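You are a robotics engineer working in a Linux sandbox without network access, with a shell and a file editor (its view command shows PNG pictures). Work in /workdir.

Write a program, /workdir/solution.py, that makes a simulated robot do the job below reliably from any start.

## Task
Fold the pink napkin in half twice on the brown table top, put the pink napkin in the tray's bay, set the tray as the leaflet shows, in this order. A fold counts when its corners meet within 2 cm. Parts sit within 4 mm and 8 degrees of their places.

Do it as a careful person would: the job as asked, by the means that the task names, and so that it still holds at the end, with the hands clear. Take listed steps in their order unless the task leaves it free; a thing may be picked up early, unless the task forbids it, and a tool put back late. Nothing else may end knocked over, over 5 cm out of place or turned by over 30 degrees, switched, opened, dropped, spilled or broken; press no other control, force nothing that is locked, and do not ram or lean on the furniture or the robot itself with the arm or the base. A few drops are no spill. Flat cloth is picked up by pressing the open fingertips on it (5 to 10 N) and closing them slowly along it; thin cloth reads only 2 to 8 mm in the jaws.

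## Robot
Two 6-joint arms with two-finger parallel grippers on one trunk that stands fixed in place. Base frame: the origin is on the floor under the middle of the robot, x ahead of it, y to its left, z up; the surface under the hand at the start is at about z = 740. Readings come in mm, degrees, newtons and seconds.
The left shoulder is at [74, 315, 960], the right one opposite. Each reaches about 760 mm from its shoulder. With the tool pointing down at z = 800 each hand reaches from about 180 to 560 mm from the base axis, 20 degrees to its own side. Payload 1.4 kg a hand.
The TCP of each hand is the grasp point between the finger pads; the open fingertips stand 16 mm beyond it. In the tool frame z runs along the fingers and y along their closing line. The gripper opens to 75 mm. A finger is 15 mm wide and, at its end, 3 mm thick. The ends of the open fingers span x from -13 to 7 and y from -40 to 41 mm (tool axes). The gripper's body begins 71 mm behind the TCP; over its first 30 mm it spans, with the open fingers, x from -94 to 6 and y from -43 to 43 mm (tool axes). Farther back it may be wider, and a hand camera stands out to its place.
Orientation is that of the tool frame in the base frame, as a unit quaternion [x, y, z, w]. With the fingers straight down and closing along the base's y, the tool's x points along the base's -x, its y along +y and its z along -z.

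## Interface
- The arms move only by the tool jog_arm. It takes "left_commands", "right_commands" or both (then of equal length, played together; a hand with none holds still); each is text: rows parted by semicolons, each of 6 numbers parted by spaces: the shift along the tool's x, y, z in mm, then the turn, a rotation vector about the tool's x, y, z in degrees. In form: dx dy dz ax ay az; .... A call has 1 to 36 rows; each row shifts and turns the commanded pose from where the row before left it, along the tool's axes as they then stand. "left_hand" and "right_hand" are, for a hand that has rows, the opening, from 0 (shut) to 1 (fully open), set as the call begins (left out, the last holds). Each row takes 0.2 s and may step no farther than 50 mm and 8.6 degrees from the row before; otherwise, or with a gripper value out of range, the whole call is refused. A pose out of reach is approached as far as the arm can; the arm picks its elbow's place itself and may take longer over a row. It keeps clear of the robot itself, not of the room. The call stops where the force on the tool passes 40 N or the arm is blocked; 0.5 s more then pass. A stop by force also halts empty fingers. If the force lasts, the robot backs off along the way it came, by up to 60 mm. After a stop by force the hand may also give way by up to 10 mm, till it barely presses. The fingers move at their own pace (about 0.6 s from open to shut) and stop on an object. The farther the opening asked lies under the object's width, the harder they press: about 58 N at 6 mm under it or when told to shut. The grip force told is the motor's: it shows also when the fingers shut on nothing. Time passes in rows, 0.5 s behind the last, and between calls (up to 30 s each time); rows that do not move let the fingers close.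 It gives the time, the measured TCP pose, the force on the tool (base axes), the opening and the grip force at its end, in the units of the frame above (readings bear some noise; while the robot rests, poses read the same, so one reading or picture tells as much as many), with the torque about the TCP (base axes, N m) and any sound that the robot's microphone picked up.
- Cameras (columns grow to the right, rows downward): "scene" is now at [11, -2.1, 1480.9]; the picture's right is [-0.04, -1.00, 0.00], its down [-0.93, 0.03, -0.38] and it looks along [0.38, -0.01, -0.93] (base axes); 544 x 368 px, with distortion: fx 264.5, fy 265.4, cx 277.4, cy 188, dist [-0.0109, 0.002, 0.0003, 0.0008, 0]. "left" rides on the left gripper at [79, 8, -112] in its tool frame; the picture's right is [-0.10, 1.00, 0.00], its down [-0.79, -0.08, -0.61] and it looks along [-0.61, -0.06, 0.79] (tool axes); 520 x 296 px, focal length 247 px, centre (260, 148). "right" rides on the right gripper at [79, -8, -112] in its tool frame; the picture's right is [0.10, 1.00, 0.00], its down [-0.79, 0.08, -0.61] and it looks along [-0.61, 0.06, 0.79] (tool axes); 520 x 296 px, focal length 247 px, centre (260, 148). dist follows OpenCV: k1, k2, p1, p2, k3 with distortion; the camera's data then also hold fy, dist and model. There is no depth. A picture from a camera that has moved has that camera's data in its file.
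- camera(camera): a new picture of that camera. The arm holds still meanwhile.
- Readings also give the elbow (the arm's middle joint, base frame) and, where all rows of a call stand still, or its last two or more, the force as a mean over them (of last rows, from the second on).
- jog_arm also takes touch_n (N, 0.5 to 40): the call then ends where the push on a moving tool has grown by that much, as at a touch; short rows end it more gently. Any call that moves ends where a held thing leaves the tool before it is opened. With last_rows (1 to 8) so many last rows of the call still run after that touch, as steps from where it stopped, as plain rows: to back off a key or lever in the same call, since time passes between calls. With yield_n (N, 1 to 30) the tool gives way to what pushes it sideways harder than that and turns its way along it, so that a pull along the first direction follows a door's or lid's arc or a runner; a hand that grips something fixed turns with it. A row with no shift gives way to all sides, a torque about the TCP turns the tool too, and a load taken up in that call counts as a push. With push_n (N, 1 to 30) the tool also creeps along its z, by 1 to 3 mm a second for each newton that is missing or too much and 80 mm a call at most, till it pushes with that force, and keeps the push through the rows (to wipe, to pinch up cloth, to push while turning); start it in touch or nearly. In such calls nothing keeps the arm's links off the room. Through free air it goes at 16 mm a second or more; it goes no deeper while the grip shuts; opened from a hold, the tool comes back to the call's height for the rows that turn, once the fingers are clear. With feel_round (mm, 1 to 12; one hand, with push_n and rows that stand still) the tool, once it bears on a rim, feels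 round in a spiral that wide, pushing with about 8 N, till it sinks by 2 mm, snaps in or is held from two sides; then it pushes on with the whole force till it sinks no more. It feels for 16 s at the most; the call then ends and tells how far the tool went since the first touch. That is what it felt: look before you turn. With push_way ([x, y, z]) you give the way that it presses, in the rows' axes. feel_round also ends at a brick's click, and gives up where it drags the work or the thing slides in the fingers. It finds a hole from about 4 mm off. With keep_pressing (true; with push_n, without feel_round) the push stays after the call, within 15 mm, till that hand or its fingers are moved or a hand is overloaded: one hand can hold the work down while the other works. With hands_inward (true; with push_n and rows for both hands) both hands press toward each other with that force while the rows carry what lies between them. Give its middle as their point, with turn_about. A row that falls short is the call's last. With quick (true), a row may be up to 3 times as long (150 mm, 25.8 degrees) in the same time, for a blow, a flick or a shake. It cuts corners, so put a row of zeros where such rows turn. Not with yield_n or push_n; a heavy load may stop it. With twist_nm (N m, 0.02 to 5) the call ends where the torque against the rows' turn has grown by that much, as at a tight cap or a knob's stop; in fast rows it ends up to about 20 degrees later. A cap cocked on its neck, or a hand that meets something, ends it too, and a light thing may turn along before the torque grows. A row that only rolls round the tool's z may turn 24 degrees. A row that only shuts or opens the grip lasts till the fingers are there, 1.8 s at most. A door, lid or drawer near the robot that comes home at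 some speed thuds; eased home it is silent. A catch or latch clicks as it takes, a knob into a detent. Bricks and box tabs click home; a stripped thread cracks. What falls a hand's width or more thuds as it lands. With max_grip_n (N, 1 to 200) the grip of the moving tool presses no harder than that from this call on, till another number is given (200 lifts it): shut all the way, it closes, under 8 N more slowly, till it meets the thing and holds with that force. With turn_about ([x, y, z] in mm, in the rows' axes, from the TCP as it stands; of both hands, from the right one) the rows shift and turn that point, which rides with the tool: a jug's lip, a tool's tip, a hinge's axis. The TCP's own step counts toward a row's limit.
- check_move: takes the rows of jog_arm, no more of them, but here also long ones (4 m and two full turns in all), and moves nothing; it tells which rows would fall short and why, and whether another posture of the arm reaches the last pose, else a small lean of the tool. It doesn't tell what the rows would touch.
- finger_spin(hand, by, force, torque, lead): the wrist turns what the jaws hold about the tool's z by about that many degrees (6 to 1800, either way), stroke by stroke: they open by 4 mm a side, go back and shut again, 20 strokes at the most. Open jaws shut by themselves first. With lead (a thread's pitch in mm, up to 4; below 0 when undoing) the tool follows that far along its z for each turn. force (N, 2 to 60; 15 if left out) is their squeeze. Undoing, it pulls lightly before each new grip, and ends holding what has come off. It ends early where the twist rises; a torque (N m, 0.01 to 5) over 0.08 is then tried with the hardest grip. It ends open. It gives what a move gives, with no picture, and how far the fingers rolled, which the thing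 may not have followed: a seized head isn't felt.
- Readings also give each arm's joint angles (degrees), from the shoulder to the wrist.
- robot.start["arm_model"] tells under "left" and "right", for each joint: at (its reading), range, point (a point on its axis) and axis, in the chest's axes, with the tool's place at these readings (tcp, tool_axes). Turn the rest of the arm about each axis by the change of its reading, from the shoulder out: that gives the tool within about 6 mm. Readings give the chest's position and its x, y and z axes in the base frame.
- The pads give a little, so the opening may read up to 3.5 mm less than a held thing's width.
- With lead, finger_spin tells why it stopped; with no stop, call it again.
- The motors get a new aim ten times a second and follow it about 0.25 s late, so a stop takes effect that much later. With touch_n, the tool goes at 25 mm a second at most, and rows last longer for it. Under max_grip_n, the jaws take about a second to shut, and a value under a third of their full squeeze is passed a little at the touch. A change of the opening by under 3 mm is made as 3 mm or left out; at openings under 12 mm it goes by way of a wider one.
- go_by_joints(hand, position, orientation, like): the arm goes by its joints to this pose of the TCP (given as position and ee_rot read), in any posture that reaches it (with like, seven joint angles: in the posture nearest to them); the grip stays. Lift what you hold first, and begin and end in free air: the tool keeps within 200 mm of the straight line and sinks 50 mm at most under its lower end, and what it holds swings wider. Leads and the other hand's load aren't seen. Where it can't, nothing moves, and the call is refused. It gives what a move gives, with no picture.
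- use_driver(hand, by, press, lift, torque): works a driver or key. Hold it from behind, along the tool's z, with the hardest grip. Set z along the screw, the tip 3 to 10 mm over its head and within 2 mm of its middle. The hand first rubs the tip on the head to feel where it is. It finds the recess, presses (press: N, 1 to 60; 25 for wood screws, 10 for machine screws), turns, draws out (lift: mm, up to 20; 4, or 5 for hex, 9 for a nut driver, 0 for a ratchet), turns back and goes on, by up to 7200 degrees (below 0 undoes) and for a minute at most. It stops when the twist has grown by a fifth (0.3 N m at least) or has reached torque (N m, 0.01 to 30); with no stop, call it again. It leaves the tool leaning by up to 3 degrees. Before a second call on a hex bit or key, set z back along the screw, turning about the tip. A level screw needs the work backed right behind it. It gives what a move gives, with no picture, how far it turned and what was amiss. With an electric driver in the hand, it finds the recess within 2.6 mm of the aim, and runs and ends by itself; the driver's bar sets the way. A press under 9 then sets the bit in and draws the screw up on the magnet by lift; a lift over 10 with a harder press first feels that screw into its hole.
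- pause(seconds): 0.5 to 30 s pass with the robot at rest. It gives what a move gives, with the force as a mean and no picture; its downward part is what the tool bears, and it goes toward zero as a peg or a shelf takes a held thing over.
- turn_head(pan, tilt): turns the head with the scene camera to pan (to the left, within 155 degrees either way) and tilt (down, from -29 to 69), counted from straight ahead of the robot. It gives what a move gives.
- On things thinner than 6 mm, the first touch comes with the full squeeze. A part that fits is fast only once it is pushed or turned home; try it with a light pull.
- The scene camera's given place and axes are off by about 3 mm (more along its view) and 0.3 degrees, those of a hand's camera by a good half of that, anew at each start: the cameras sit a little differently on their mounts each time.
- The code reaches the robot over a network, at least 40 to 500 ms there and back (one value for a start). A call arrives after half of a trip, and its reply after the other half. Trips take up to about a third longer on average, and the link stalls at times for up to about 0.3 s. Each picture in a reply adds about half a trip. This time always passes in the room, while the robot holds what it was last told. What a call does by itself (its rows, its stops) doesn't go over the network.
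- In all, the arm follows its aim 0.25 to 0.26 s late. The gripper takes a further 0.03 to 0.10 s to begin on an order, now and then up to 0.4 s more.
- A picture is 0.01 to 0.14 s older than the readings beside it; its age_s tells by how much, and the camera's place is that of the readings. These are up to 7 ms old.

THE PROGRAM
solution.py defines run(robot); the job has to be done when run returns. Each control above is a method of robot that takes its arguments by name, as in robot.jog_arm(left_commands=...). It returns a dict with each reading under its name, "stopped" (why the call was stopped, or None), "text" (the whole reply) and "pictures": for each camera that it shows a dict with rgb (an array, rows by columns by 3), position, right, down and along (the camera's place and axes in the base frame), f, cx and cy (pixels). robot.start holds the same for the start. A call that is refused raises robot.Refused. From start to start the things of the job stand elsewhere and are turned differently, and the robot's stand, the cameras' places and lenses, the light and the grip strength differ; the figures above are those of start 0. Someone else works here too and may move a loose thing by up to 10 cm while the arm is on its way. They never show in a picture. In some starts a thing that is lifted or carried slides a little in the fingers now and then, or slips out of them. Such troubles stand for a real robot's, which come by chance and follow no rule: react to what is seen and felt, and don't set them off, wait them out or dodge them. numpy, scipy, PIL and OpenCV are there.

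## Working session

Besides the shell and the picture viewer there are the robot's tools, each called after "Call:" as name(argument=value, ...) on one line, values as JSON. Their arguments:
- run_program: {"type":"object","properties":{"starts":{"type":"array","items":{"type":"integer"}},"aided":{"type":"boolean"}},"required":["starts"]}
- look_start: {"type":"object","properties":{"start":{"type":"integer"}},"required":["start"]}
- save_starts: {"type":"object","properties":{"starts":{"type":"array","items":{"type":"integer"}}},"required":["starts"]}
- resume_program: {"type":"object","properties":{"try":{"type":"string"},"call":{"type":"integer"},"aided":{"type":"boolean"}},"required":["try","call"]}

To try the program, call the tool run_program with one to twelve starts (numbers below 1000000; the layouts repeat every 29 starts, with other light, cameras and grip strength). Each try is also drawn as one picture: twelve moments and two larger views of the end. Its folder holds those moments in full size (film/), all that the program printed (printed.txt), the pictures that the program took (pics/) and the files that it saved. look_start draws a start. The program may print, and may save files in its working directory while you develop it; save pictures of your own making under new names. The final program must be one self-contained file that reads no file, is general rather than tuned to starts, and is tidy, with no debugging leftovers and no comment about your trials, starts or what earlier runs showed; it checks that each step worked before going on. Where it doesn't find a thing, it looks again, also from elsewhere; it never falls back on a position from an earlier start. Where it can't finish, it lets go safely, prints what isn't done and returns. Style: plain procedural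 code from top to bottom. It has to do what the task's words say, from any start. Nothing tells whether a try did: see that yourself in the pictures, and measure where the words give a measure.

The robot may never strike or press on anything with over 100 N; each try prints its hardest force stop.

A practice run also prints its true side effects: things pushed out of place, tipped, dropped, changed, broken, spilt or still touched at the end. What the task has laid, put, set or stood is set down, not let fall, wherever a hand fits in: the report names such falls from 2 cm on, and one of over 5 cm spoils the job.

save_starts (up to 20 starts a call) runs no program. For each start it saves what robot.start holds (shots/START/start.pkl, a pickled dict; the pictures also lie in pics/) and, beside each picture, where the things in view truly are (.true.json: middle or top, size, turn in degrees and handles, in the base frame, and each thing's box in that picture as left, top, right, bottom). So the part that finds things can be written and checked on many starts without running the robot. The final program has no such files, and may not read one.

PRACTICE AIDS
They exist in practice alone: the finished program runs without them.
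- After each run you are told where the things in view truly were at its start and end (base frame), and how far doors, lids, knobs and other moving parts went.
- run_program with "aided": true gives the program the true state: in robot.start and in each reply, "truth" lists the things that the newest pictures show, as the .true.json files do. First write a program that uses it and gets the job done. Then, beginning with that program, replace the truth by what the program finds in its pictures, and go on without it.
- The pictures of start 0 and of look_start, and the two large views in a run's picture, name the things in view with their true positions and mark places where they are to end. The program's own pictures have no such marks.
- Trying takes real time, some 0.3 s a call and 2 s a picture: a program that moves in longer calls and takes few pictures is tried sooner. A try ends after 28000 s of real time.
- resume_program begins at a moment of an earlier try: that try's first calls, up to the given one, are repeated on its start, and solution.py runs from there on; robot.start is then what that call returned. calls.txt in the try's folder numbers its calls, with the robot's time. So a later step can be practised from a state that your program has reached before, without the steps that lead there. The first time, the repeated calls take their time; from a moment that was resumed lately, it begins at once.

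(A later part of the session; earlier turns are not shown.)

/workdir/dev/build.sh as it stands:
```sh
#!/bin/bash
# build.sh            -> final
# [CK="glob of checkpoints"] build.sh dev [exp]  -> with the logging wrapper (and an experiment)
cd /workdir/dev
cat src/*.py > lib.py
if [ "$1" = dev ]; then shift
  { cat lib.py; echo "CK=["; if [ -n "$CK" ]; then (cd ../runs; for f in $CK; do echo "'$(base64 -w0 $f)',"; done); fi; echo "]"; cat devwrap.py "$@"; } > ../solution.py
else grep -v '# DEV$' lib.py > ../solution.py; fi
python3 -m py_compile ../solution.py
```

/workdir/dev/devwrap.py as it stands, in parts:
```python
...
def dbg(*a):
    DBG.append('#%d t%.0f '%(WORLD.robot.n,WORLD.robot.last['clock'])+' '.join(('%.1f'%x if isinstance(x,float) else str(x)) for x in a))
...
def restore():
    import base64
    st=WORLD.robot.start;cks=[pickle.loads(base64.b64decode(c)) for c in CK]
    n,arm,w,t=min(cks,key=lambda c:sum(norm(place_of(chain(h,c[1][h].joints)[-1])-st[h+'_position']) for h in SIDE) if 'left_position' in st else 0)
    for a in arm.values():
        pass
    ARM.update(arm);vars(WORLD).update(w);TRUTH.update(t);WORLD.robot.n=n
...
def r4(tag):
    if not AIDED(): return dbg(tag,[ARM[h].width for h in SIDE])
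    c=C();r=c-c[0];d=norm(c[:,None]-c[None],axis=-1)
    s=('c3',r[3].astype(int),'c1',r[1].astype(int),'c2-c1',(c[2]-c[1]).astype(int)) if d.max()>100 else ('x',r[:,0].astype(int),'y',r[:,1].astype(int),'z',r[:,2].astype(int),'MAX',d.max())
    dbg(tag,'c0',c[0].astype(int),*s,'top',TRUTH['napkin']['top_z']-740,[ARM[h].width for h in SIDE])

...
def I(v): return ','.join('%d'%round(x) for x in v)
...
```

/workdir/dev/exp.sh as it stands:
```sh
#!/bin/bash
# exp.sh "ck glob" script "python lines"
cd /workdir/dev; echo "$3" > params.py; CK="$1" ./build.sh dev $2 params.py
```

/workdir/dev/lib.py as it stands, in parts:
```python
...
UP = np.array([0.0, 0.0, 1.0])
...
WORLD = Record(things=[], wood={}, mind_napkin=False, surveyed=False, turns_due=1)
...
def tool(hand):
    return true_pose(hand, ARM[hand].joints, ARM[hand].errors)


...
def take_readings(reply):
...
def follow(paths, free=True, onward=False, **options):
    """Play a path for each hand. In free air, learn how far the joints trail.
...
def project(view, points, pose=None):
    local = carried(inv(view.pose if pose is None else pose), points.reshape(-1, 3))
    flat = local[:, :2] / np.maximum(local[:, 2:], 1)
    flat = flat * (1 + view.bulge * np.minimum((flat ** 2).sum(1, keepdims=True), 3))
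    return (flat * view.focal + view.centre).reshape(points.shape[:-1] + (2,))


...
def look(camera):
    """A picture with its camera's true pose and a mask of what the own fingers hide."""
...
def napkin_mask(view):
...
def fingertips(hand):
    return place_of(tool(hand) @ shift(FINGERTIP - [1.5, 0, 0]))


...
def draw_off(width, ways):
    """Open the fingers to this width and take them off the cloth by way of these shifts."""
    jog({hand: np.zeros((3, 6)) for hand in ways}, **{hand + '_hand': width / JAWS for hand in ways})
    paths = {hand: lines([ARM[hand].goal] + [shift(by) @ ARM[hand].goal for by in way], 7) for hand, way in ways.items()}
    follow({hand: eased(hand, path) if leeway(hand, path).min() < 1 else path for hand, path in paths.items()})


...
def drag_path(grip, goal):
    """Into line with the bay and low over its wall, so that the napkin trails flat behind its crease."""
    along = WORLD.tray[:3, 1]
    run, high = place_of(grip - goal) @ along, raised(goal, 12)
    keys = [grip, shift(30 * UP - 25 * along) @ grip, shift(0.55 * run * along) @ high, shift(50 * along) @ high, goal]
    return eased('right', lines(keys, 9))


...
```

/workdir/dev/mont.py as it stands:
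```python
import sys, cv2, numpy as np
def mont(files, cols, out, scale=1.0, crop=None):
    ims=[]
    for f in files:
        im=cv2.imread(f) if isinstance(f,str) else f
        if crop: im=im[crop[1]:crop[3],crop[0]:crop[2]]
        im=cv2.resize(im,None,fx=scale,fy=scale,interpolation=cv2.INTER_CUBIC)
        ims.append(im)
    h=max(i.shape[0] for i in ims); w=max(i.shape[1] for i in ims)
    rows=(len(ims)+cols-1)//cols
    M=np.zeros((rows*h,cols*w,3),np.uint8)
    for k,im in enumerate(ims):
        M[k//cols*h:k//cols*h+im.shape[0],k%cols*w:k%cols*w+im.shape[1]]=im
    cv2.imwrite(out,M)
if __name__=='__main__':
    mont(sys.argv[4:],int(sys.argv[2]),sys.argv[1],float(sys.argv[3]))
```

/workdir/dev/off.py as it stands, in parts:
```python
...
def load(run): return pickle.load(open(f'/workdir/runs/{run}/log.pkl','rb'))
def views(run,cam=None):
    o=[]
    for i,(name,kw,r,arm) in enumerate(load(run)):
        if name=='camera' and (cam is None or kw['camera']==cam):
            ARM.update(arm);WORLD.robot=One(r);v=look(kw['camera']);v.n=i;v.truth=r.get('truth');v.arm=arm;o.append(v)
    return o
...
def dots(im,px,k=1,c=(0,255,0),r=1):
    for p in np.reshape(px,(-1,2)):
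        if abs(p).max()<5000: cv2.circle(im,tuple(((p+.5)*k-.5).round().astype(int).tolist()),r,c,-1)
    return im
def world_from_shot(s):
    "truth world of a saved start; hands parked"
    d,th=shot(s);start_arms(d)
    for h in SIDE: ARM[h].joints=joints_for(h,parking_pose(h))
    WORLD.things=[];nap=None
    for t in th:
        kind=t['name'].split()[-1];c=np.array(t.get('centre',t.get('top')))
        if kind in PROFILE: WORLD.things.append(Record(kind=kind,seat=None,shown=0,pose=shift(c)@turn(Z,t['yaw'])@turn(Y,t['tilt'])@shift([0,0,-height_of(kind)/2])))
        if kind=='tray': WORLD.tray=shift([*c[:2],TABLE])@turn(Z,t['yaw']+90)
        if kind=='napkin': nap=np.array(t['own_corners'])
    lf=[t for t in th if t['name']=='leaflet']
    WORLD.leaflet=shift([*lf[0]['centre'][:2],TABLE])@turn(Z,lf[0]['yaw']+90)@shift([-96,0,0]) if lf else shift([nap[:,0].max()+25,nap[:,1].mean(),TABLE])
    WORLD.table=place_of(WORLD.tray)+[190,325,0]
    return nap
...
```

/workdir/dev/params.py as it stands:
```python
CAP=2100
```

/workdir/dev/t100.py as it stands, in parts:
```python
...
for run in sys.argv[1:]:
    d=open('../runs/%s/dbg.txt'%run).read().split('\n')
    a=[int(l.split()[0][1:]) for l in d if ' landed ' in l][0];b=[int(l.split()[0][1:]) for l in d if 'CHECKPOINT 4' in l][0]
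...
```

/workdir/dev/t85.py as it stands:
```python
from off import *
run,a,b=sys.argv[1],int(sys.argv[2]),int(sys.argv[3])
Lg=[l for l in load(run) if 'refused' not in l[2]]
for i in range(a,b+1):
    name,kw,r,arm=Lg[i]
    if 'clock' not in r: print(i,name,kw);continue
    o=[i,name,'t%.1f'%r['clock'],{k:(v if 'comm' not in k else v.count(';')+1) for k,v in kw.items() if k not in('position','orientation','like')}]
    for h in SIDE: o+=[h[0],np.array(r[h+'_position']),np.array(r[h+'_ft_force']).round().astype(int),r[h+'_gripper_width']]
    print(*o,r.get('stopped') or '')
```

View /tmp/m.png

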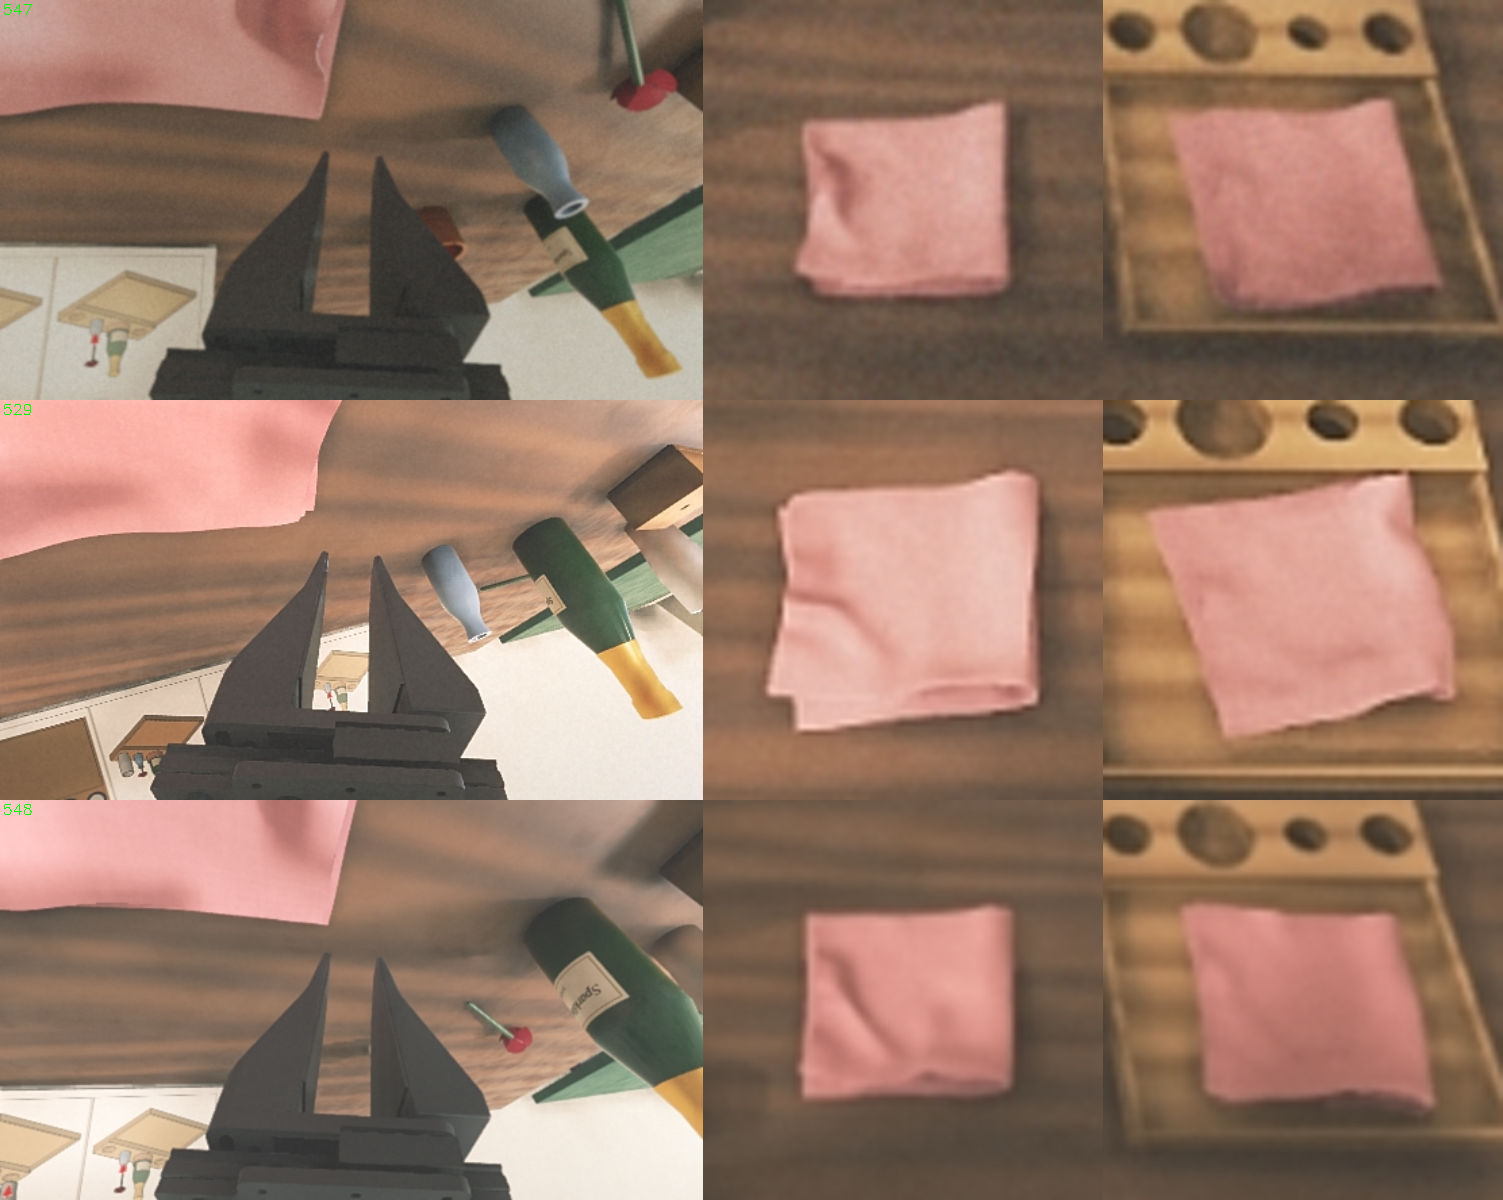

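```bash
cd /workdir/dev; grep -h "goals = carried(strip" src_07*/40_napkin.py src/40_napkin.py | cut -c30-; ls -d src_07*; diff src_078/40_napkin.py src/40_napkin.py; cat > t101.py <<'E'
from off import *
import glob,os
for d in sorted(glob.glob('../runs/080*')+glob.glob('../runs/079*')):
    run=os.path.basename(d);Lg=[l for l in load(run) if 'refused' not in l[2]];o=[run[-3:]];last=0
    for l in open(d+'/dbg.txt'):
        if '  slide' in l:
            n=int(l.split()[0][1:])
            if n!=last+1: o+=['| feel %d:'%Lg[n-1][2]['left_ft_force'][2]]
            last=n;o+=['%s/%d'%(l.split()[-1].split(',')[0],Lg[n][2]['left_ft_force'][2])]
    print(*o)
E
python3 t101.py
```

```text
ess + [[holds['left'][0], -56, 24], [holds['right'][0] + 1, -5 - holds['right'][1], 12]])
ess + [[holds['left'][0], -51, 24], [holds['right'][0] + 2, -holds['right'][1], 12]])
ess + [[holds['left'][0], -51, 24], [holds['right'][0] + 2, -holds['right'][1], 12]])
ess + [holds['left'] * [1, -1, 0] + [2, -20, 24], holds['right'] * [1, -1, 0] + [4, 2, 12]])
ess + [holds['left'] * [1, -1, 0] + [-4, -32, 24], holds['right'] * [1, -1, 0] + [-1, -6, 12]])
ess + [holds['left'] * [1, -1, 0] + [-4, -32, 24], holds['right'] * [1, -1, 0] + [-1, -7, 16]])
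ess + [holds['left'] * [1, -1, 0] + [-4, -32, 24], holds['right'] * [1, -1, 0] + [-1, -5, 16]])
src_070
src_074
src_075
src_076b
src_078
src_079
134d133
<     poses = {hand: raised(grip, -2) for hand, grip in grips.items()}
137,138c136,137
<     for attempt in range(5):
<         follow({hand: [pose] for hand, pose in poses.items()}, free=False, onward=attempt > 0)
---
>     follow({hand: [raised(grip, -2)] for hand, grip in grips.items()}, free=False)
>     for gain in (6, 5, 4, 3):
140,143c139,143
<         poses = {hand: leaning(pose, 0, 5.5 * ARM[hand].torque[Y]) for hand, pose in poses.items()
<                  if abs(ARM[hand].torque[Y]) > 0.12}
<         if not poses:
<             break
---
>         rows = {hand: [row_to(hand, leaning(ARM[hand].aim, 0, gain * ARM[hand].torque[Y])), np.zeros(6)]
>                 for hand in grips if abs(ARM[hand].torque[Y]) > 0.11}
>         if rows:
>             jog(rows)
>     dbg('  rock', *['%s %.2f %d' % (hand[0], ARM[hand].torque[Y], ARM[hand].force[Z]) for hand in grips])  # DEV
387c387
<     goals = carried(strip, guess + [holds['left'] * [1, -1, 0] + [-4, -32, 24], holds['right'] * [1, -1, 0] + [-1, -6, 12]])
---
>     goals = carried(strip, guess + [holds['left'] * [1, -1, 0] + [-4, -32, 24], holds['right'] * [1, -1, 0] + [-1, -5, 16]])
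450c450
<     WORLD.bay_top = 36.0
---
>     WORLD.mind_napkin = True
494 | feel 6: 0/0 2/1 3/0 0/2 3/3 -3/0 -3/0 | feel 12: 0/-1 0/0 1/1 0/0 0/0 -1/0 -2/0 -2/0
495 | feel 4: 3/0 0/0 1/0 0/0 -1/0 1/0 1/1 0/0 | feel 11: 0/-1 1/1 5/5 -2/0 -1/1 -1/0 0/0 -1/1
499 | feel 7: -1/0 0/1 2/3 0/1 1/2 3/4 1/2 -3/1 | feel 9: -1/-1 1/0 4/1 -1/2 1/1 -3/1 -1/1 0/1
501 | feel 4: 0/-1 1/0 1/1 0/0 -2/0 1/2 1/1 0/1 | feel 8: 2/0 0/0 -1/1 -1/0 -1/2 1/1 1/0 0/0
504 | feel 8: -1/0 0/1 2/0 0/1 -1/0 1/0 0/1 0/0 | feel 9: -1/-1 0/1 1/0 1/0 -1/0 0/1 -1/0 -1/0
506 | feel 6: 1/0 -1/0 1/0 2/1 -1/0 1/0 -1/0 0/-1 | feel 7: -2/0 0/0 1/0 1/0 -1/0 0/1 0/1
507 | feel 5: 0/0 -2/0 1/1 2/2 -2/0 0/0 -1/0 1/0 | feel 8: 3/0 -1/1 3/3 5/1 0/1 -5/0 -2/0 -2/0
509 | feel 1: 3/0 0/0 1/1 1/1 0/1 0/1 0/0 -1/0 | feel 11: 2/-1 -1/0 0/1 -1/2 0/0 0/0 0/2 1/1
512 | feel 4: 2/0 0/0 0/0 2/0 -3/0 -1/1 3/1 2/0 | feel 6: 3/-1 -2/0 2/4 0/1 -2/0 1/1 0/0 0/2
514 | feel 6: 2/0 0/0 1/0 -1/0 1/0 0/0 0/1 0/1 | feel 9: -2/0 1/0 4/2 -2/1 -1/0 0/0 0/0 0/1
517 | feel 5: 3/0 -1/0 1/1 0/1 -1/0 1/0 0/0 -1/0 | feel 12: 0/0 0/0 2/2 7/6 11/11 16/16 1/2 -4/1
521 | feel 5: 0/0 0/2 4/1 -1/1 0/1 -1/0 0/0 | feel 10: -2/-1 0/0 1/0 1/1 -1/0 0/0 0/1 0/0
522 | feel 10: -1/0 0/0 -2/0 0/1 1/0 4/2 -4/0 -2/1 | feel 13: -1/-1 0/0 3/5 1/1 -2/0 -1/0 0/0 0/0
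525 | feel 10: 2/0 1/2 1/0 0/0 0/0 -1/0 0/0 0/1 | feel 16: -1/0 1/2 1/2 -1/0 0/1 0/0 -1/0 -1/0
527 | feel 5: 1/0 -1/0 2/1 -1/0 1/1 0/1 0/0 0/0 | feel 11: -2/-1 2/1 1/0 -1/1 -1/0 0/0 -1/0 -1/0
529 | feel 12: 1/0 -1/1 1/2 4/4 5/7 9/12 0/4 0/5 | feel 22: 2/-1 4/9 9/17 13/21 17/24 23/0 21/0 -8/0
532 | feel 5: 1/0 0/5 5/2 0/1 0/0 -2/0 0/0 0/1 | feel 8: 0/0 1/0 -1/0 1/1 1/1 0/0 0/0 -1/0
534 | feel 5: 2/0 1/0 2/4 0/1 -1/0 0/0 0/1 -1/0 | feel 8: -3/0 -1/0 4/3 -3/0 1/0 -1/0 0/1
539 | feel 2: 1/0 0/0 1/0 0/0 1/0 0/0 0/0 0/0 | feel 8: -1/0 0/0 0/0 0/0 1/0 1/0 0/0 0/0
540 | feel 4: 1/-1 -2/0 2/0 1/0 0/0 0/0 0/1 | feel 9: -1/0 1/1 2/0 0/0 0/1 0/0 -1/1 0/-1
542 | feel 8: 2/-1 2/0 4/0 4/0 -5/1 0/0 2/0 0/2 | feel 12: -2/0 1/1 7/7 12/13 -5/2 -4/0 -2/-1
544 | feel 9: 1/0 0/1 2/1 1/1 1/1 1/0 -1/1 -2/1 | feel 15: 1/0 0/0 5/6 10/14 14/17 19/20 24/21 -5/1
547 | feel 6: 2/0 0/0 0/0 -1/0 0/0 -1/0 1/0 0/0 | feel 6: -2/-1 1/0 -1/0 0/0 1/0 0/0 1/0 -1/0
548 | feel 4: 4/0 1/0 2/0 3/0 -1/0 -1/0 0/1 0/0 | feel 12: -1/0 2/4 1/5 3/5 6/5 0/3 -4/2 -3/2
```

```bash
cd /workdir/dev; cat > t102.py <<'E'
from off import *
ims=[]
for run in sys.argv[1:]:
    d=open('../runs/%s/dbg.txt'%run).read().split('\n')
    a=[int(l.split()[0][1:]) for l in d if ' landed ' in l][0]
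    Lg=load(run);ok=[i for i,l in enumerate(Lg) if 'refused' not in l[2]];a=ok[a]
    v=[v for v in views(run,'right') if a<=v.n][0]
    g=cv2.GaussianBlur(v.rgb.mean(-1),(0,0),1.0)[:130,80:320];m=napkin_mask(v)[:130,80:320]
    med=np.median(g[m]);im=np.clip(128+(g/med-1)*600,0,255).astype(np.uint8)
    im=cv2.cvtColor(cv2.resize(im,None,fx=2,fy=2,interpolation=cv2.INTER_CUBIC),cv2.COLOR_GRAY2BGR)
    if v.truth:
        for t in v.truth:
            if 'own_corners' in t:
                for k,c in enumerate(t['own_corners']): dots(im,project(v,np.array(c,float))-[80,0],2,(0,0,255) if k in(1,2) else (255,0,0),2)
    cv2.putText(im,run[-3:],(2,250),0,.5,(0,255,0),1);ims.append(im)
mont(ims,3,'/tmp/m.png')
E
python3 t102.py 080_start547 080_start529 080_start548 080_start539 080_start522 080_start527 078_start452 079_start504 079_start494 078_start444 079_start495 079_start499
```

```text
(no output)
```

View /tmp/m.png

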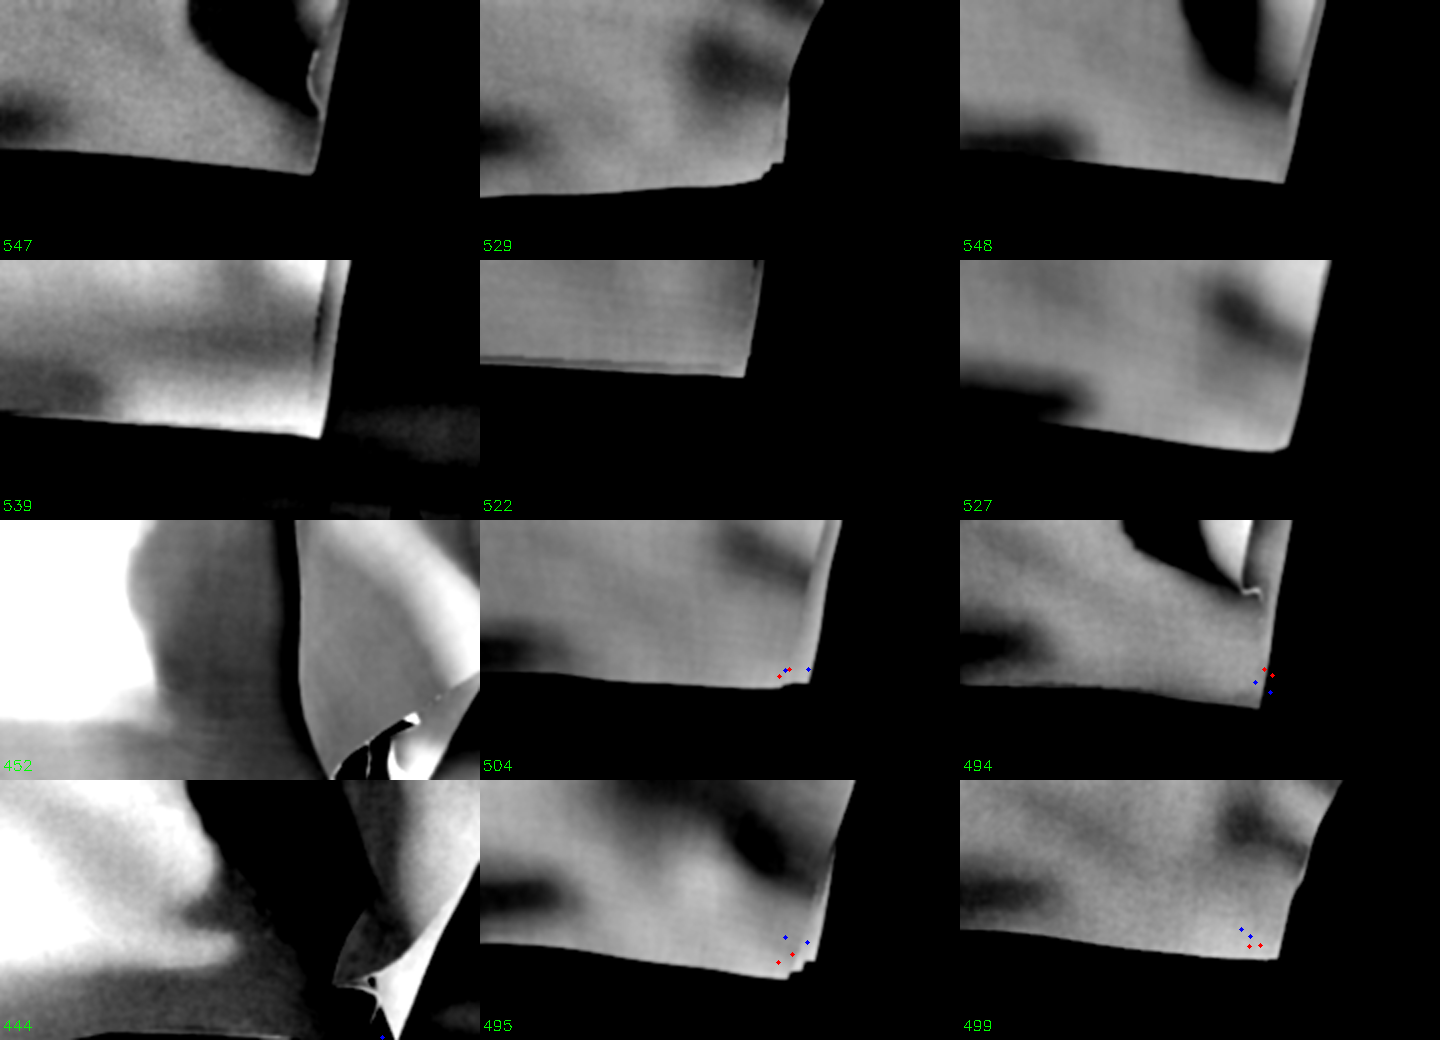

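```bash
cd /workdir/dev; cp -r src src_080; ./exp.sh "080_start547/ck_3.pkl" none.py "START=3;STOP=4;PEEP=False"; grep -n '^ *178' ../runs/080_start547/calls.txt | cut -c1-150
```

```text
178:178 409.4 s camera
```

Call:
resume_program(try="080_start547", call=178, aided=true)

```text
start 547: the program ran to its end; ended at 498 s after 39 calls; force stops 0; side effects: none; picture: runs/081_start547/film.png
truly, at the start (base frame, mm): pink napkin middle [425.0, 4.0, 740.0], its own corners [[260.0, 174.0, 741.0], [258.0, -150.0, 741.0], [581.0, -159.0, 742.0], [584.0, 165.0, 741.0]], 100% lying open; brown table top top [590.0, 0.0, 740.0], turned -90.0 degrees; tray's bay top [365.0, -325.0, 748.0], turned -90.0 degrees; toasting flute middle [325.0, 236.0, 799.0], turned 55.0 degrees; copper bottle sleeve middle [632.0, 247.0, 762.0], turned 130.0 degrees; slim vase middle [494.0, 245.0, 782.0], turned -90.0 degrees; toasting flute middle [310.0, 377.0, 799.0], turned -51.0 degrees; small sparkling wine bottle middle [591.0, 390.0, 832.0], turned 42.0 degrees; silk rose middle [440.0, 136.0, 750.0], turned 144.0 degrees; rose block middle [410.0, 385.0, 761.0], turned -90.0 degrees; oak toast tray middle [400.0, -325.0, 754.0], turned -90.0 degrees
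truly, at the end (base frame, mm): pink napkin middle [362.0, -337.0, 751.0], its own corners [[433.0, -250.0, 750.0], [430.0, -255.0, 751.0], [431.0, -258.0, 751.0], [430.0, -256.0, 749.0]], 27% lying open; brown table top top [590.0, 0.0, 740.0], turned -90.0 degrees; tray's bay top [365.0, -325.0, 748.0], turned -90.0 degrees; toasting flute middle [325.0, 236.0, 799.0], turned 55.0 degrees; copper bottle sleeve middle [632.0, 247.0, 762.0], turned 130.0 degrees; slim vase middle [494.0, 245.0, 782.0], turned -90.0 degrees; toasting flute middle [310.0, 377.0, 799.0], turned -51.0 degrees; small sparkling wine bottle middle [591.0, 390.0, 832.0], turned 42.0 degrees; silk rose middle [420.0, 278.0, 749.0], turned 148.0 degrees; rose block middle [410.0, 385.0, 761.0], turned -90.0 degrees; oak toast tray middle [400.0, -325.0, 754.0], turned -90.0 degrees
```

```bash
cd /workdir/runs; cat $(ls -d 081*)/dbg.txt | grep -v slide | cut -c1-200
```

```text
#180 t409 quarter [354.6 -60.7 740. ] [434.5 -59.5 740. ] 157.9 156.4
#184 t420 still 78 0.3
#195 t435 crease c0 [511  98 742] x [ 0 -2 -3 -3] y [ 0 -2 -4 -7] z [ 0  1  2 -1] MAX 7.7 top 28.0 [1.8, 20.1]
#205 t465 corner c0 [510 100 742] x [ 0 -4 -4 -3] y [ 0 -3 -6 -8] z [ 0  1  2 -1] MAX 8.6 top 37.0 [1.8, 3.0]
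#207 t469 alone c0 [510 100 742] x [ 0 -4 -4 -3] y [ 0 -3 -6 -8] z [ 0  1  2 -1] MAX 8.6 top 36.0 [15.9, 3.0]
#209 t480 there c0 [ 433 -250  750] x [ 0 -3 -2 -3] y [ 0 -5 -9 -6] z [ 0  1  1 -1] MAX 9.3 top 60.0 [15.9, 2.4]
#216 t497 CHECKPOINT 4
#216 t497 NAP4 c0 [ 433 -250  750] x [ 0 -3 -2 -3] y [ 0 -5 -8 -6] z [ 0  1  1 -1] MAX 8.3 top 31.0 [15.9, 45.9]
```

```bash
cd /workdir/dev; cat > t103.py <<'E'
from off import *
ims=[];run=sys.argv[1];a=int(sys.argv[2])
for v in views(run,'scene'):
    if v.n>=a:
        m=napkin_mask(v);y,x=np.argwhere(m).mean(0).astype(int)
        g=v.rgb.mean(-1);med=np.median(g[m]);g=np.clip(128+(g/med-1)*400,0,255).astype(np.uint8)
        im=cv2.cvtColor(cv2.resize(g[y-36:y+36,x-40:x+40],None,fx=4,fy=4,interpolation=cv2.INTER_CUBIC),cv2.COLOR_GRAY2BGR)
        cv2.putText(im,str(v.n),(2,14),0,.5,(0,255,0),1);ims.append(im)
mont(ims[:int(sys.argv[3])],5,'/tmp/m.png')
E
python3 t103.py 080_start547 178 20; python3 t85.py 080_start547 196 213 | cut -c1-170;  python3 t85.py 081_start547 16 33 | cut -c1-170; sed -n '/CHECKPOINT 4/,/CHECKPOINT 5/p' ../runs/080_start547/dbg.txt | grep -v -E 'run up|lags' | cut -c1-120
```

```text
196 jog_arm t435.1 {'left_hand': 0.16, 'left_commands': 4} l [368.7 -23.  765.6] [0 0 1] 11.7 r [ 222.4 -504.5 1030.8] [0 0 0] 20.1 
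197 jog_arm t436.8 {'left_hand': 0.0, 'left_commands': 4} l [368.3 -22.3 764.2] [0 0 0] 1.8 r [ 222.4 -504.5 1030.8] [ 1 -1  1] 20.1 
198 jog_arm t441.5 {'left_commands': 20} l [376.9  -3.9 796.3] [1 0 0] 1.8 r [ 222.4 -504.5 1030.8] [0 0 1] 20.1 
199 jog_arm t446.0 {'max_grip_n': 200, 'right_hand': 0.6666666666666666, 'right_commands': 17} l [376.8  -3.6 796.1] [ 0 -1  0] 1.8 r [411.9 -67.5 817.9] [-2  0  0] 50.1 
200 jog_arm t447.0 {'right_commands': 2} l [376.9  -3.5 796.1] [0 0 0] 1.8 r [408.2 -68.  816.7] [0 0 0] 50.1 
201 jog_arm t448.1 {'right_commands': 2} l [376.9  -3.5 796. ] [1 0 0] 1.8 r [408.4 -66.7 816.6] [1 0 0] 50.1 
202 jog_arm t451.4 {'right_commands': 13} l [376.9  -3.4 796. ] [-1  0  1] 1.8 r [407.  -11.5 789.7] [-1  0  1] 50.1 
203 jog_arm t453.9 {'right_commands': 9} l [376.9  -3.2 795.9] [0 0 0] 1.8 r [408.5 -10.7 783.9] [-3 -4  5] 49.8 
204 jog_arm t455.0 {'right_commands': 2} l [376.9  -3.2 795.9] [0 0 0] 1.8 r [407.3 -11.3 785.8] [1 0 0] 50.1 
205 jog_arm t459.1 {'right_commands': 17, 'left_commands': 17} l [370.8 -17.9 770.1] [0 1 1] 1.8 r [423.9 -10.9 786.2] [-1  0  0] 50.1 
206 jog_arm t460.5 {'right_hand': 0.16, 'right_commands': 4} l [370.8 -18.  770.1] [0 1 0] 1.8 r [427.3 -25.2 769.3] [-1  0  1] 12.0 
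207 jog_arm t466.8 {'right_hand': 0.0, 'right_commands': 4} l [370.9 -18.6 770.5] [-1  1  1] 1.8 r [426.9 -24.8 769.9] [0 1 2] 3.6 
208 jog_arm t468.3 {'left_hand': 0.21333333333333335, 'left_commands': 3} l [371.3 -19.1 771.2] [0 0 1] 15.9 r [426.8 -24.8 769.9] [0 0 2] 3.6 
209 jog_arm t471.3 {'left_commands': 12} l [342.2 -18.1 816.7] [ 0 -1 -2] 15.9 r [426.8 -24.8 769.8] [0 0 2] 3.6 
210 jog_arm t476.7 {'right_commands': 23} l [342.2 -17.8 816.5] [ 1 -1  0] 15.9 r [ 358.5 -203.2  799.9] [-1  0  0] 2.4 
211 jog_arm t481.8 {'right_commands': 22} l [342.  -17.8 816.5] [ 0 -1 -1] 15.9 r [ 347.9 -399.3  779.3] [0 1 0] 2.4 
212 jog_arm t483.3 {'right_hand': 0.6133333333333333, 'right_commands': 3} l [341.9 -17.7 816.5] [ 0 -1 -1] 15.9 r [ 348.  -399.8  779.6] [ 1 -1  0] 45.9 
213 jog_arm t486.8 {'right_commands': 14} l [341.8 -17.6 816.5] [ 0  0 -1] 15.9 r [ 347.4 -435.2  837.2] [ 0 -1 -2] 45.9 
16 jog_arm t432.9 {'left_hand': 0.16, 'left_commands': 4} l [367.5 -19.3 761. ] [1 0 1] 11.7 r [ 222.1 -504.5 1030.8] [0 1 0] 20.1 
17 jog_arm t434.8 {'left_hand': 0.0, 'left_commands': 4} l [368.5 -20.1 761.9] [0 0 1] 1.8 r [ 222.1 -504.5 1030.8] [1 0 0] 20.1 
18 jog_arm t439.5 {'left_commands': 20} l [377.5   0.5 794.7] [0 0 0] 1.8 r [ 222.1 -504.5 1030.8] [0 0 0] 20.1 
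19 jog_arm t443.8 {'max_grip_n': 200, 'right_hand': 0.6666666666666666, 'right_commands': 17} l [377.5   0.9 794.4] [ 0 -1  0] 1.8 r [410.5 -67.4 817.8] [-1  0  0] 50.1 
20 jog_arm t444.9 {'right_commands': 2} l [377.4   0.9 794.4] [-1  0  0] 1.8 r [408.4 -68.2 816.5] [-1 -1  1] 50.1 
21 jog_arm t446.0 {'right_commands': 2} l [377.4   1.  794.3] [ 0 -1  1] 1.8 r [408.8 -66.2 816.5] [1 0 1] 50.1 
22 jog_arm t449.3 {'right_commands': 13} l [377.4   1.2 794.1] [0 0 1] 1.8 r [409.6 -11.6 789.9] [-2  0  2] 50.1 
23 jog_arm t451.7 {'right_commands': 9} l [377.4   1.3 794. ] [-1  0  0] 1.8 r [408.5 -12.2 783.7] [ 0 -2  5] 49.8 
24 jog_arm t452.8 {'right_commands': 2} l [377.4   1.4 793.9] [0 0 0] 1.8 r [409.1 -12.4 786.1] [0 0 0] 50.1 
25 jog_arm t456.9 {'right_commands': 17, 'left_commands': 17} l [370.3 -16.1 766.2] [-1  1  1] 1.8 r [422.4 -12.9 786.1] [ 0 -1  0] 50.1 
26 jog_arm t458.4 {'right_hand': 0.16, 'right_commands': 4} l [370.2 -16.2 766.3] [0 2 0] 1.8 r [426.8 -25.3 769.2] [1 1 1] 12.0 
27 jog_arm t464.6 {'right_hand': 0.0, 'right_commands': 4} l [370.3 -16.6 766.3] [0 1 1] 1.8 r [426.5 -24.7 769.9] [ 0 -1  2] 3.0 
28 jog_arm t466.1 {'left_hand': 0.21333333333333335, 'left_commands': 3} l [370.8 -17.  767.2] [0 0 1] 15.9 r [426.4 -24.7 769.8] [0 0 2] 3.0 
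29 jog_arm t469.3 {'left_commands': 12} l [341.6 -16.  812. ] [0 0 0] 15.9 r [426.3 -24.8 769.8] [0 0 1] 3.0 
30 jog_arm t474.6 {'right_commands': 23} l [341.3 -15.9 812. ] [ 0  1 -1] 15.9 r [ 359.  -202.   798.7] [-2  0  1] 2.4 
31 jog_arm t479.7 {'right_commands': 22} l [341.1 -15.9 812. ] [ 1 -1 -1] 15.9 r [ 349.4 -397.9  776.6] [-1  2  0] 2.4 
32 jog_arm t481.2 {'right_hand': 0.6133333333333333, 'right_commands': 3} l [341.1 -15.9 812. ] [ 1 -1 -2] 15.9 r [ 349.3 -398.8  777. ] [0 0 0] 45.9 
33 jog_arm t484.7 {'right_commands': 14} l [340.6 -16.  812. ] [ 0 -1 -1] 15.9 r [ 345.6 -436.5  838.7] [ 1  0 -1] 45.9 
#218 t501 CHECKPOINT 4
#218 t501 NAP4 [15.9, 45.9]
#219 t501 plan left sleeve h40 p30 w75 633,246 to 400,-54 room 28
#221 t508 confirm 0.76 [ 6.2  0.8 -5.9]
#225 t517 gripped 60.0 of 60.6
#229 t525   load 0.75 1 [ 0.8 -0.3  1.9] tilt [-0.6  1.1]
#242 t542 left sleeve 0.79 4,0,-4
#245 t549 plan right sleeve h40 p30 w75 401,-56 to 503,-294 room 31
#247 t555 confirm 0.75 [-2.6  9.9 -1.1]
#250 t562 gripped 59.7 of 60.6
#256 t574   load 0.84 1 [-2.7 -1.   4.1] tilt [-0.3 -0.1]
#256 t574   hole 0.47 [-1.3  2.6  0. ]
#267 t587 D touch 4
#270 t590   load 0.77 1 [-3.7 -0.1  0.7] tilt [ 4.2 -0.4]
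#270 t590   hole 0.52 [-1.8 -0.5 -0. ]
#276 t601 D low -1[5,-1]
#277 t607 D wob -3[0,-2]
#280 t610   load 0.78 1 [ 0.4  0.1 -0.3] tilt [ 0.1 -0. ]
#280 t610   hole 0.49 [2.2 0.  0. ]
#287 t623 D low -1[3,1]
#288 t630 D wob -2[-2,0]
#291 t632   load 0.79 1 [-0.3  0.1 -0.1] tilt [-0.1  0.1]
#291 t632   hole 0.47 [ 0.   0.8 -0. ]
#298 t645 D low -1[2,0]
#299 t652 D wob -2[0,-1]
#302 t654   load 0.76 1 [ 0.5 -0.7 -0.1] tilt [-0.1 -0.1]
#302 t654   hole 0.48 [-0.2 -0.3  0. ]
#309 t664 D touch 2
#312 t667   load 0.79 1 [-0.9  0.4  0. ] tilt [ 1.5 -0.2]
#312 t667   hole 0.48 [-0.9 -3.   0. ]
#319 t677 D low 2[-1,-2]
#320 t683 D wob 2[-2,0]
#323 t686   load 0.74 1 [-1.4  0.1 -0. ] tilt [ 2.5 -0.1]
#323 t686   hole 0.50 [1.7 0.4 0. ]
#330 t699 D low 0[-1,0]
#331 t706 D wob -1[-3,-1]
#334 t708   load 0.80 1 [-0.3  0.3  0.2] tilt [0.3 0.1]
#334 t708   hole 0.49 [0.5 2.4 0. ]
#341 t720 D low 0[4,0]
#342 t726 D wob -1[0,-1]
#345 t729   load 0.77 1 [ 0.5 -0.1 -0.2] tilt [-0.1  0. ]
#345 t729   hole 0.51 [-0.2  0.4  0. ]
#354 t740 D touch 2
#357 t743   load 0.73 1 [-2.3  0.1  0.3] tilt [ 3.1 -0.1]
#357 t743   hole 0.51 [-1.5 -2.6 -0. ]
#363 t752 D low 1[-1,-1]
#364 t759 D wob 3[-2,1]
#366 t762 MISHAP the sleeve does not go in 
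#374 t776   load 0.67 1 [-2.1 -1.7  0.6] tilt [3.4 2.2]
#383 t789 left sleeve 0.81 8,5,-1
#387 t796 plan right sleeve h40 p30 w75 406,-51 to 503,-294 room 35
#389 t804 confirm 0.75 [-1.8  2.2 -3.5]
#393 t812 gripped 59.7 of 60.6
#398 t823   load 0.80 1 [-1.  -1.   3.3] tilt [-0.2 -0.1]
#398 t823   hole 0.48 [0.5 0.2 0. ]
#408 t836 D touch 3
#411 t839   load 0.80 1 [-1.1 -0.3 -0.1] tilt [ 0.4 -0.1]
#411 t839   hole 0.53 [-3.4  1.9  0. ]
#421 t854 D low 4[2,0]
#422 t860 D wob 7[-1,1]
#429 t868 D low 19[1,0]
#434 t875 left sleeve 0.89 3,2,-5
#434 t875 CHECKPOINT 5
```

View /tmp/m.png

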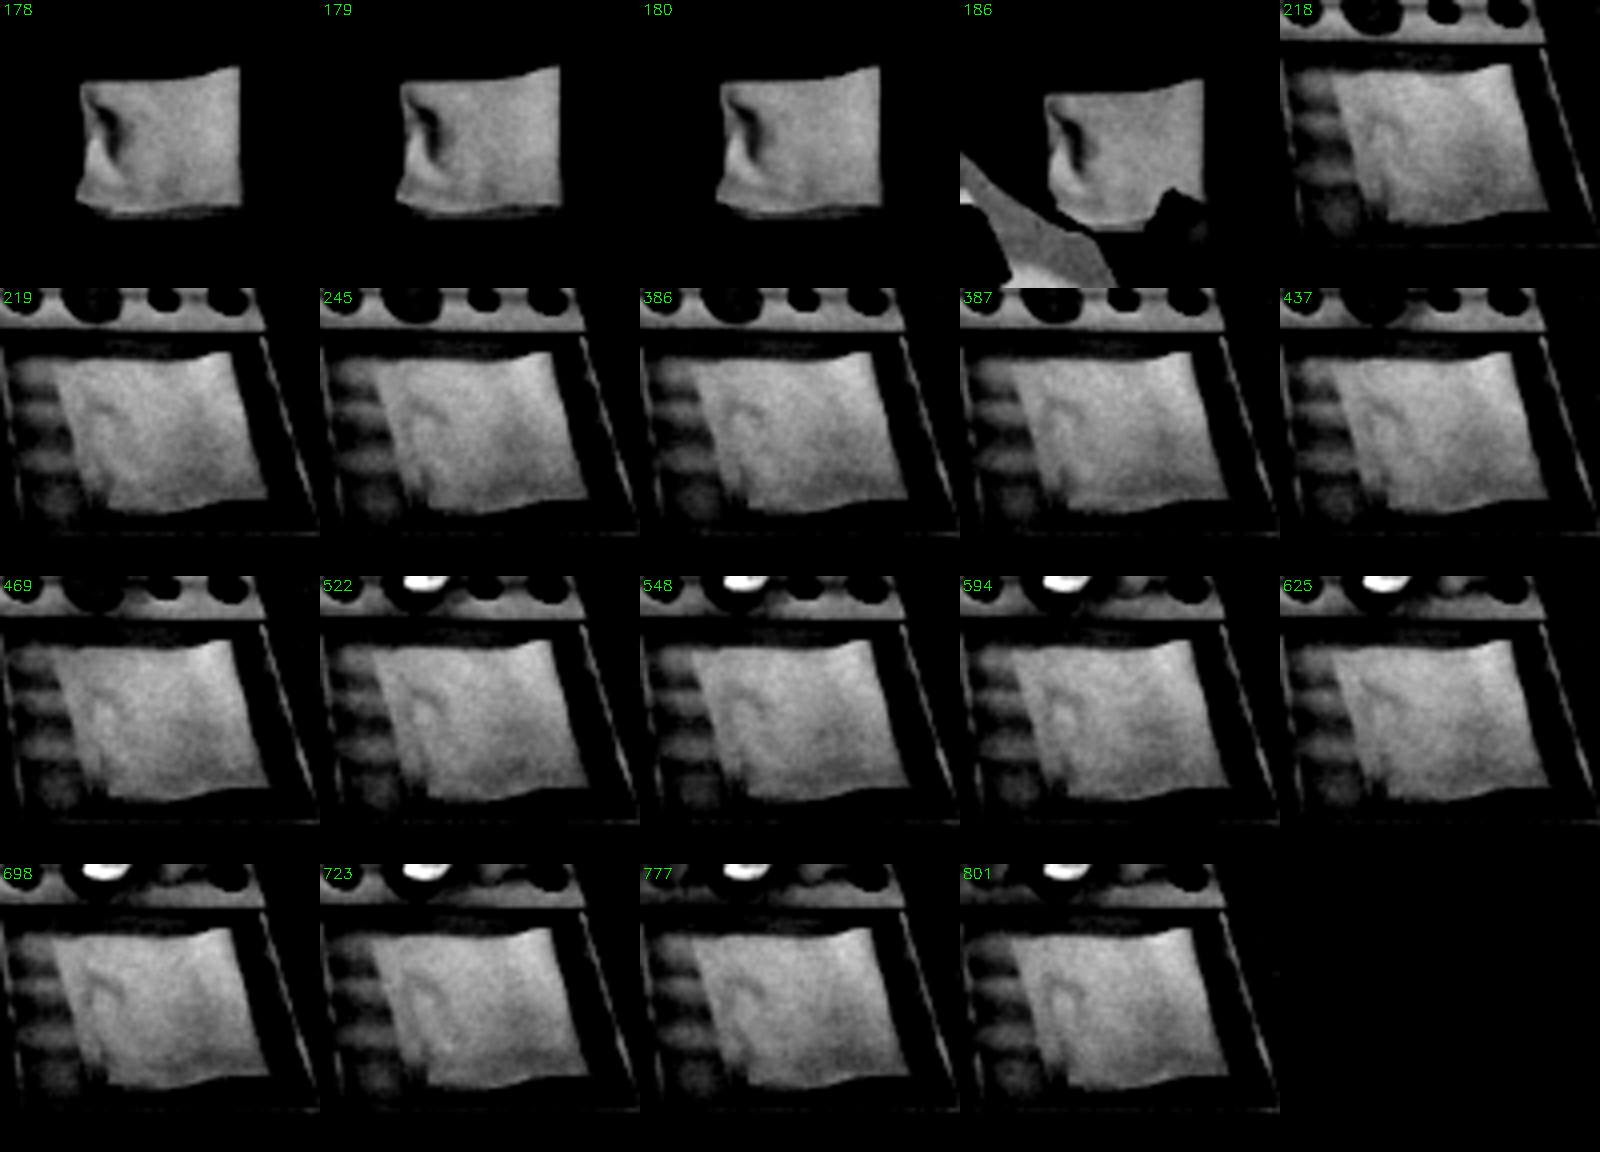

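```bash
cd /workdir/dev; cat > mkck.py <<'E'
from off import *
import pickle
# mkck.py run call ck goalcall
run,n,ck,g=sys.argv[1],int(sys.argv[2]),sys.argv[3],int(sys.argv[4])
_,arm,w,t=pickle.load(open('../runs/%s/ck_%s.pkl'%(run,ck),'rb'))
Lg=[l for l in load(run) if 'refused' not in l[2]]
w['goal']=Lg[g][3]['right'].goal
pickle.dump((n,Lg[n][3],w,t),open('../runs/%s/ck_m%d.pkl'%(run,n),'wb'))
E
python3 mkck.py 080_start547 209 3 211
cat > x43.py <<'E'
def body(robot):
    restore();look('scene');r4('start');look('left')
    path=drag_path(tool('right'),WORLD.goal)
    for part in np.array_split(path,PARTS):
        follow({'right':part});r4('p %s'%I(fingertips('right')))
    draw_off(46, {'right': (8 * UP - 34 * WORLD.tray[:3,1], 60 * UP - 40 * WORLD.tray[:3,1])});r4('off')
E
./exp.sh "080_start547/ck_m209.pkl" x43.py "PARTS=10"
```

```text
(no output)
```

Call:
resume_program(try="080_start547", call=209, aided=true)

```text
start 547: the program ran to its end; ended at 495 s after 14 calls; force stops 0; side effects: none; picture: runs/082_start547/film.png
truly, at the start (base frame, mm): pink napkin middle [425.0, 4.0, 740.0], its own corners [[260.0, 174.0, 741.0], [258.0, -150.0, 741.0], [581.0, -159.0, 742.0], [584.0, 165.0, 741.0]], 100% lying open; brown table top top [590.0, 0.0, 740.0], turned -90.0 degrees; tray's bay top [365.0, -325.0, 748.0], turned -90.0 degrees; toasting flute middle [325.0, 236.0, 799.0], turned 55.0 degrees; copper bottle sleeve middle [632.0, 247.0, 762.0], turned 130.0 degrees; slim vase middle [494.0, 245.0, 782.0], turned -90.0 degrees; toasting flute middle [310.0, 377.0, 799.0], turned -51.0 degrees; small sparkling wine bottle middle [591.0, 390.0, 832.0], turned 42.0 degrees; silk rose middle [440.0, 136.0, 750.0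], turned 144.0 degrees; rose block middle [410.0, 385.0, 761.0], turned -90.0 degrees; oak toast tray middle [400.0, -325.0, 754.0], turned -90.0 degrees
truly, at the end (base frame, mm): pink napkin middle [363.0, -337.0, 752.0], its own corners [[435.0, -243.0, 751.0], [438.0, -269.0, 751.0], [440.0, -275.0, 751.0], [433.0, -249.0, 749.0]], 27% lying open; brown table top top [590.0, 0.0, 740.0], turned -90.0 degrees; tray's bay top [365.0, -325.0, 748.0], turned -90.0 degrees; toasting flute middle [325.0, 236.0, 799.0], turned 55.0 degrees; copper bottle sleeve middle [632.0, 247.0, 762.0], turned 130.0 degrees; slim vase middle [494.0, 245.0, 782.0], turned -90.0 degrees; small sparkling wine bottle middle [591.0, 390.0, 832.0], turned 42.0 degrees; silk rose middle [420.0, 278.0, 749.0], turned 148.0 degrees; oak toast tray middle [400.0, -325.0, 754.0], turned -90.0 degrees; rose block middle [410.0, 385.0, 761.0], turned -90.0 degrees; leaflet middle [740.0, -175.0, 873.0], turned -95.0 degrees
```

```bash
cd /workdir/runs; cat $(ls -d 082*)/dbg.txt | cut -c1-200
```

```text
#210 t471 start c0 [512 104 743] x [ 0 -2  0 -3] y [  0 -16 -20  -7] z [ 0  0  0 -2] MAX 20.0 top 38.0 [15.9, 3.6]
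#212 t474 p 433,-44,773 c0 [507  77 743] x [ 0  0  2 -3] y [  0 -22 -26  -7] z [ 0  0  0 -2] MAX 26.1 top 62.0 [15.9, 2.4]
#213 t476 p 414,-81,780 c0 [492  34 743] x [ 0  0  2 -3] y [  0 -23 -27  -8] z [ 0  0  0 -2] MAX 27.1 top 70.0 [15.9, 2.4]
#214 t478 p 391,-120,784 c0 [471  -8 743] x [ 0 -1  1 -3] y [  0 -23 -27  -8] z [ 0 -1  0 -2] MAX 27.0 top 73.0 [15.9, 2.4]
#215 t480 p 371,-158,787 c0 [453 -50 743] x [ 0 -1  1 -4] y [  0 -22 -27  -7] z [ 0 -1  0 -2] MAX 27.0 top 77.0 [15.9, 2.4]
#216 t481 p 363,-191,788 c0 [445 -83 743] x [ 0  2  3 -3] y [  0 -24 -29  -7] z [ 0 -1  0 -2] MAX 29.2 top 79.0 [15.9, 2.4]
#217 t483 p 361,-227,787 c0 [ 440 -112  743] x [ 0  2  4 -3] y [  0 -25 -30  -7] z [ 0 -1  0 -2] MAX 30.3 top 78.0 [15.9, 2.4]
#218 t484 p 360,-261,788 c0 [ 438 -141  741] x [ 0  3  5 -2] y [  0 -26 -28  -7] z [ 0  9 15  0] MAX 32.2 top 78.0 [15.9, 2.4]
#219 t486 p 359,-298,787 c0 [ 438 -192  772] x [ 0  3  6 -2] y [  0 -19 -24  -3] z [  0 -16 -16  -6] MAX 29.5 top 77.0 [15.9, 2.4]
#220 t488 p 357,-331,783 c0 [ 436 -213  751] x [ 0  3  5 -3] y [  0 -27 -31  -6] z [ 0  0  0 -2] MAX 31.4 top 73.0 [15.9, 2.4]
#221 t490 p 357,-365,777 c0 [ 436 -244  751] x [ 0  2  5 -3] y [  0 -26 -31  -5] z [ 0  0  0 -2] MAX 31.4 top 67.0 [15.9, 2.4]
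#223 t494 off c0 [ 435 -243  751] x [ 0  3  5 -2] y [  0 -26 -32  -6] z [ 0  0  0 -2] MAX 32.4 top 33.0 [15.9, 45.9]
```

```bash
cd /workdir/dev; python3 mkck.py 080_start547 195 3 211; python3 - <<'E'
from off import *
Lg=[l for l in load('080_start547') if 'refused' not in l[2]]
open('x44.py','w').write('CALLS=%r\n'%[(i,Lg[i][0],Lg[i][1]) for i in range(196,210)]+'''
def body(robot):
    restore();look('scene');r4('start')
    for i,name,kw in CALLS:
        take_readings(getattr(robot,name)(**kw));r4('c%d L%s R%s'%(i,I(fingertips('left')),I(fingertips('right'))))
        if i in (198,204,205,206,207): look('right');look('scene')
''')
E
./exp.sh "080_start547/ck_m195.pkl" x44.py ""
```

```text
(no output)
```

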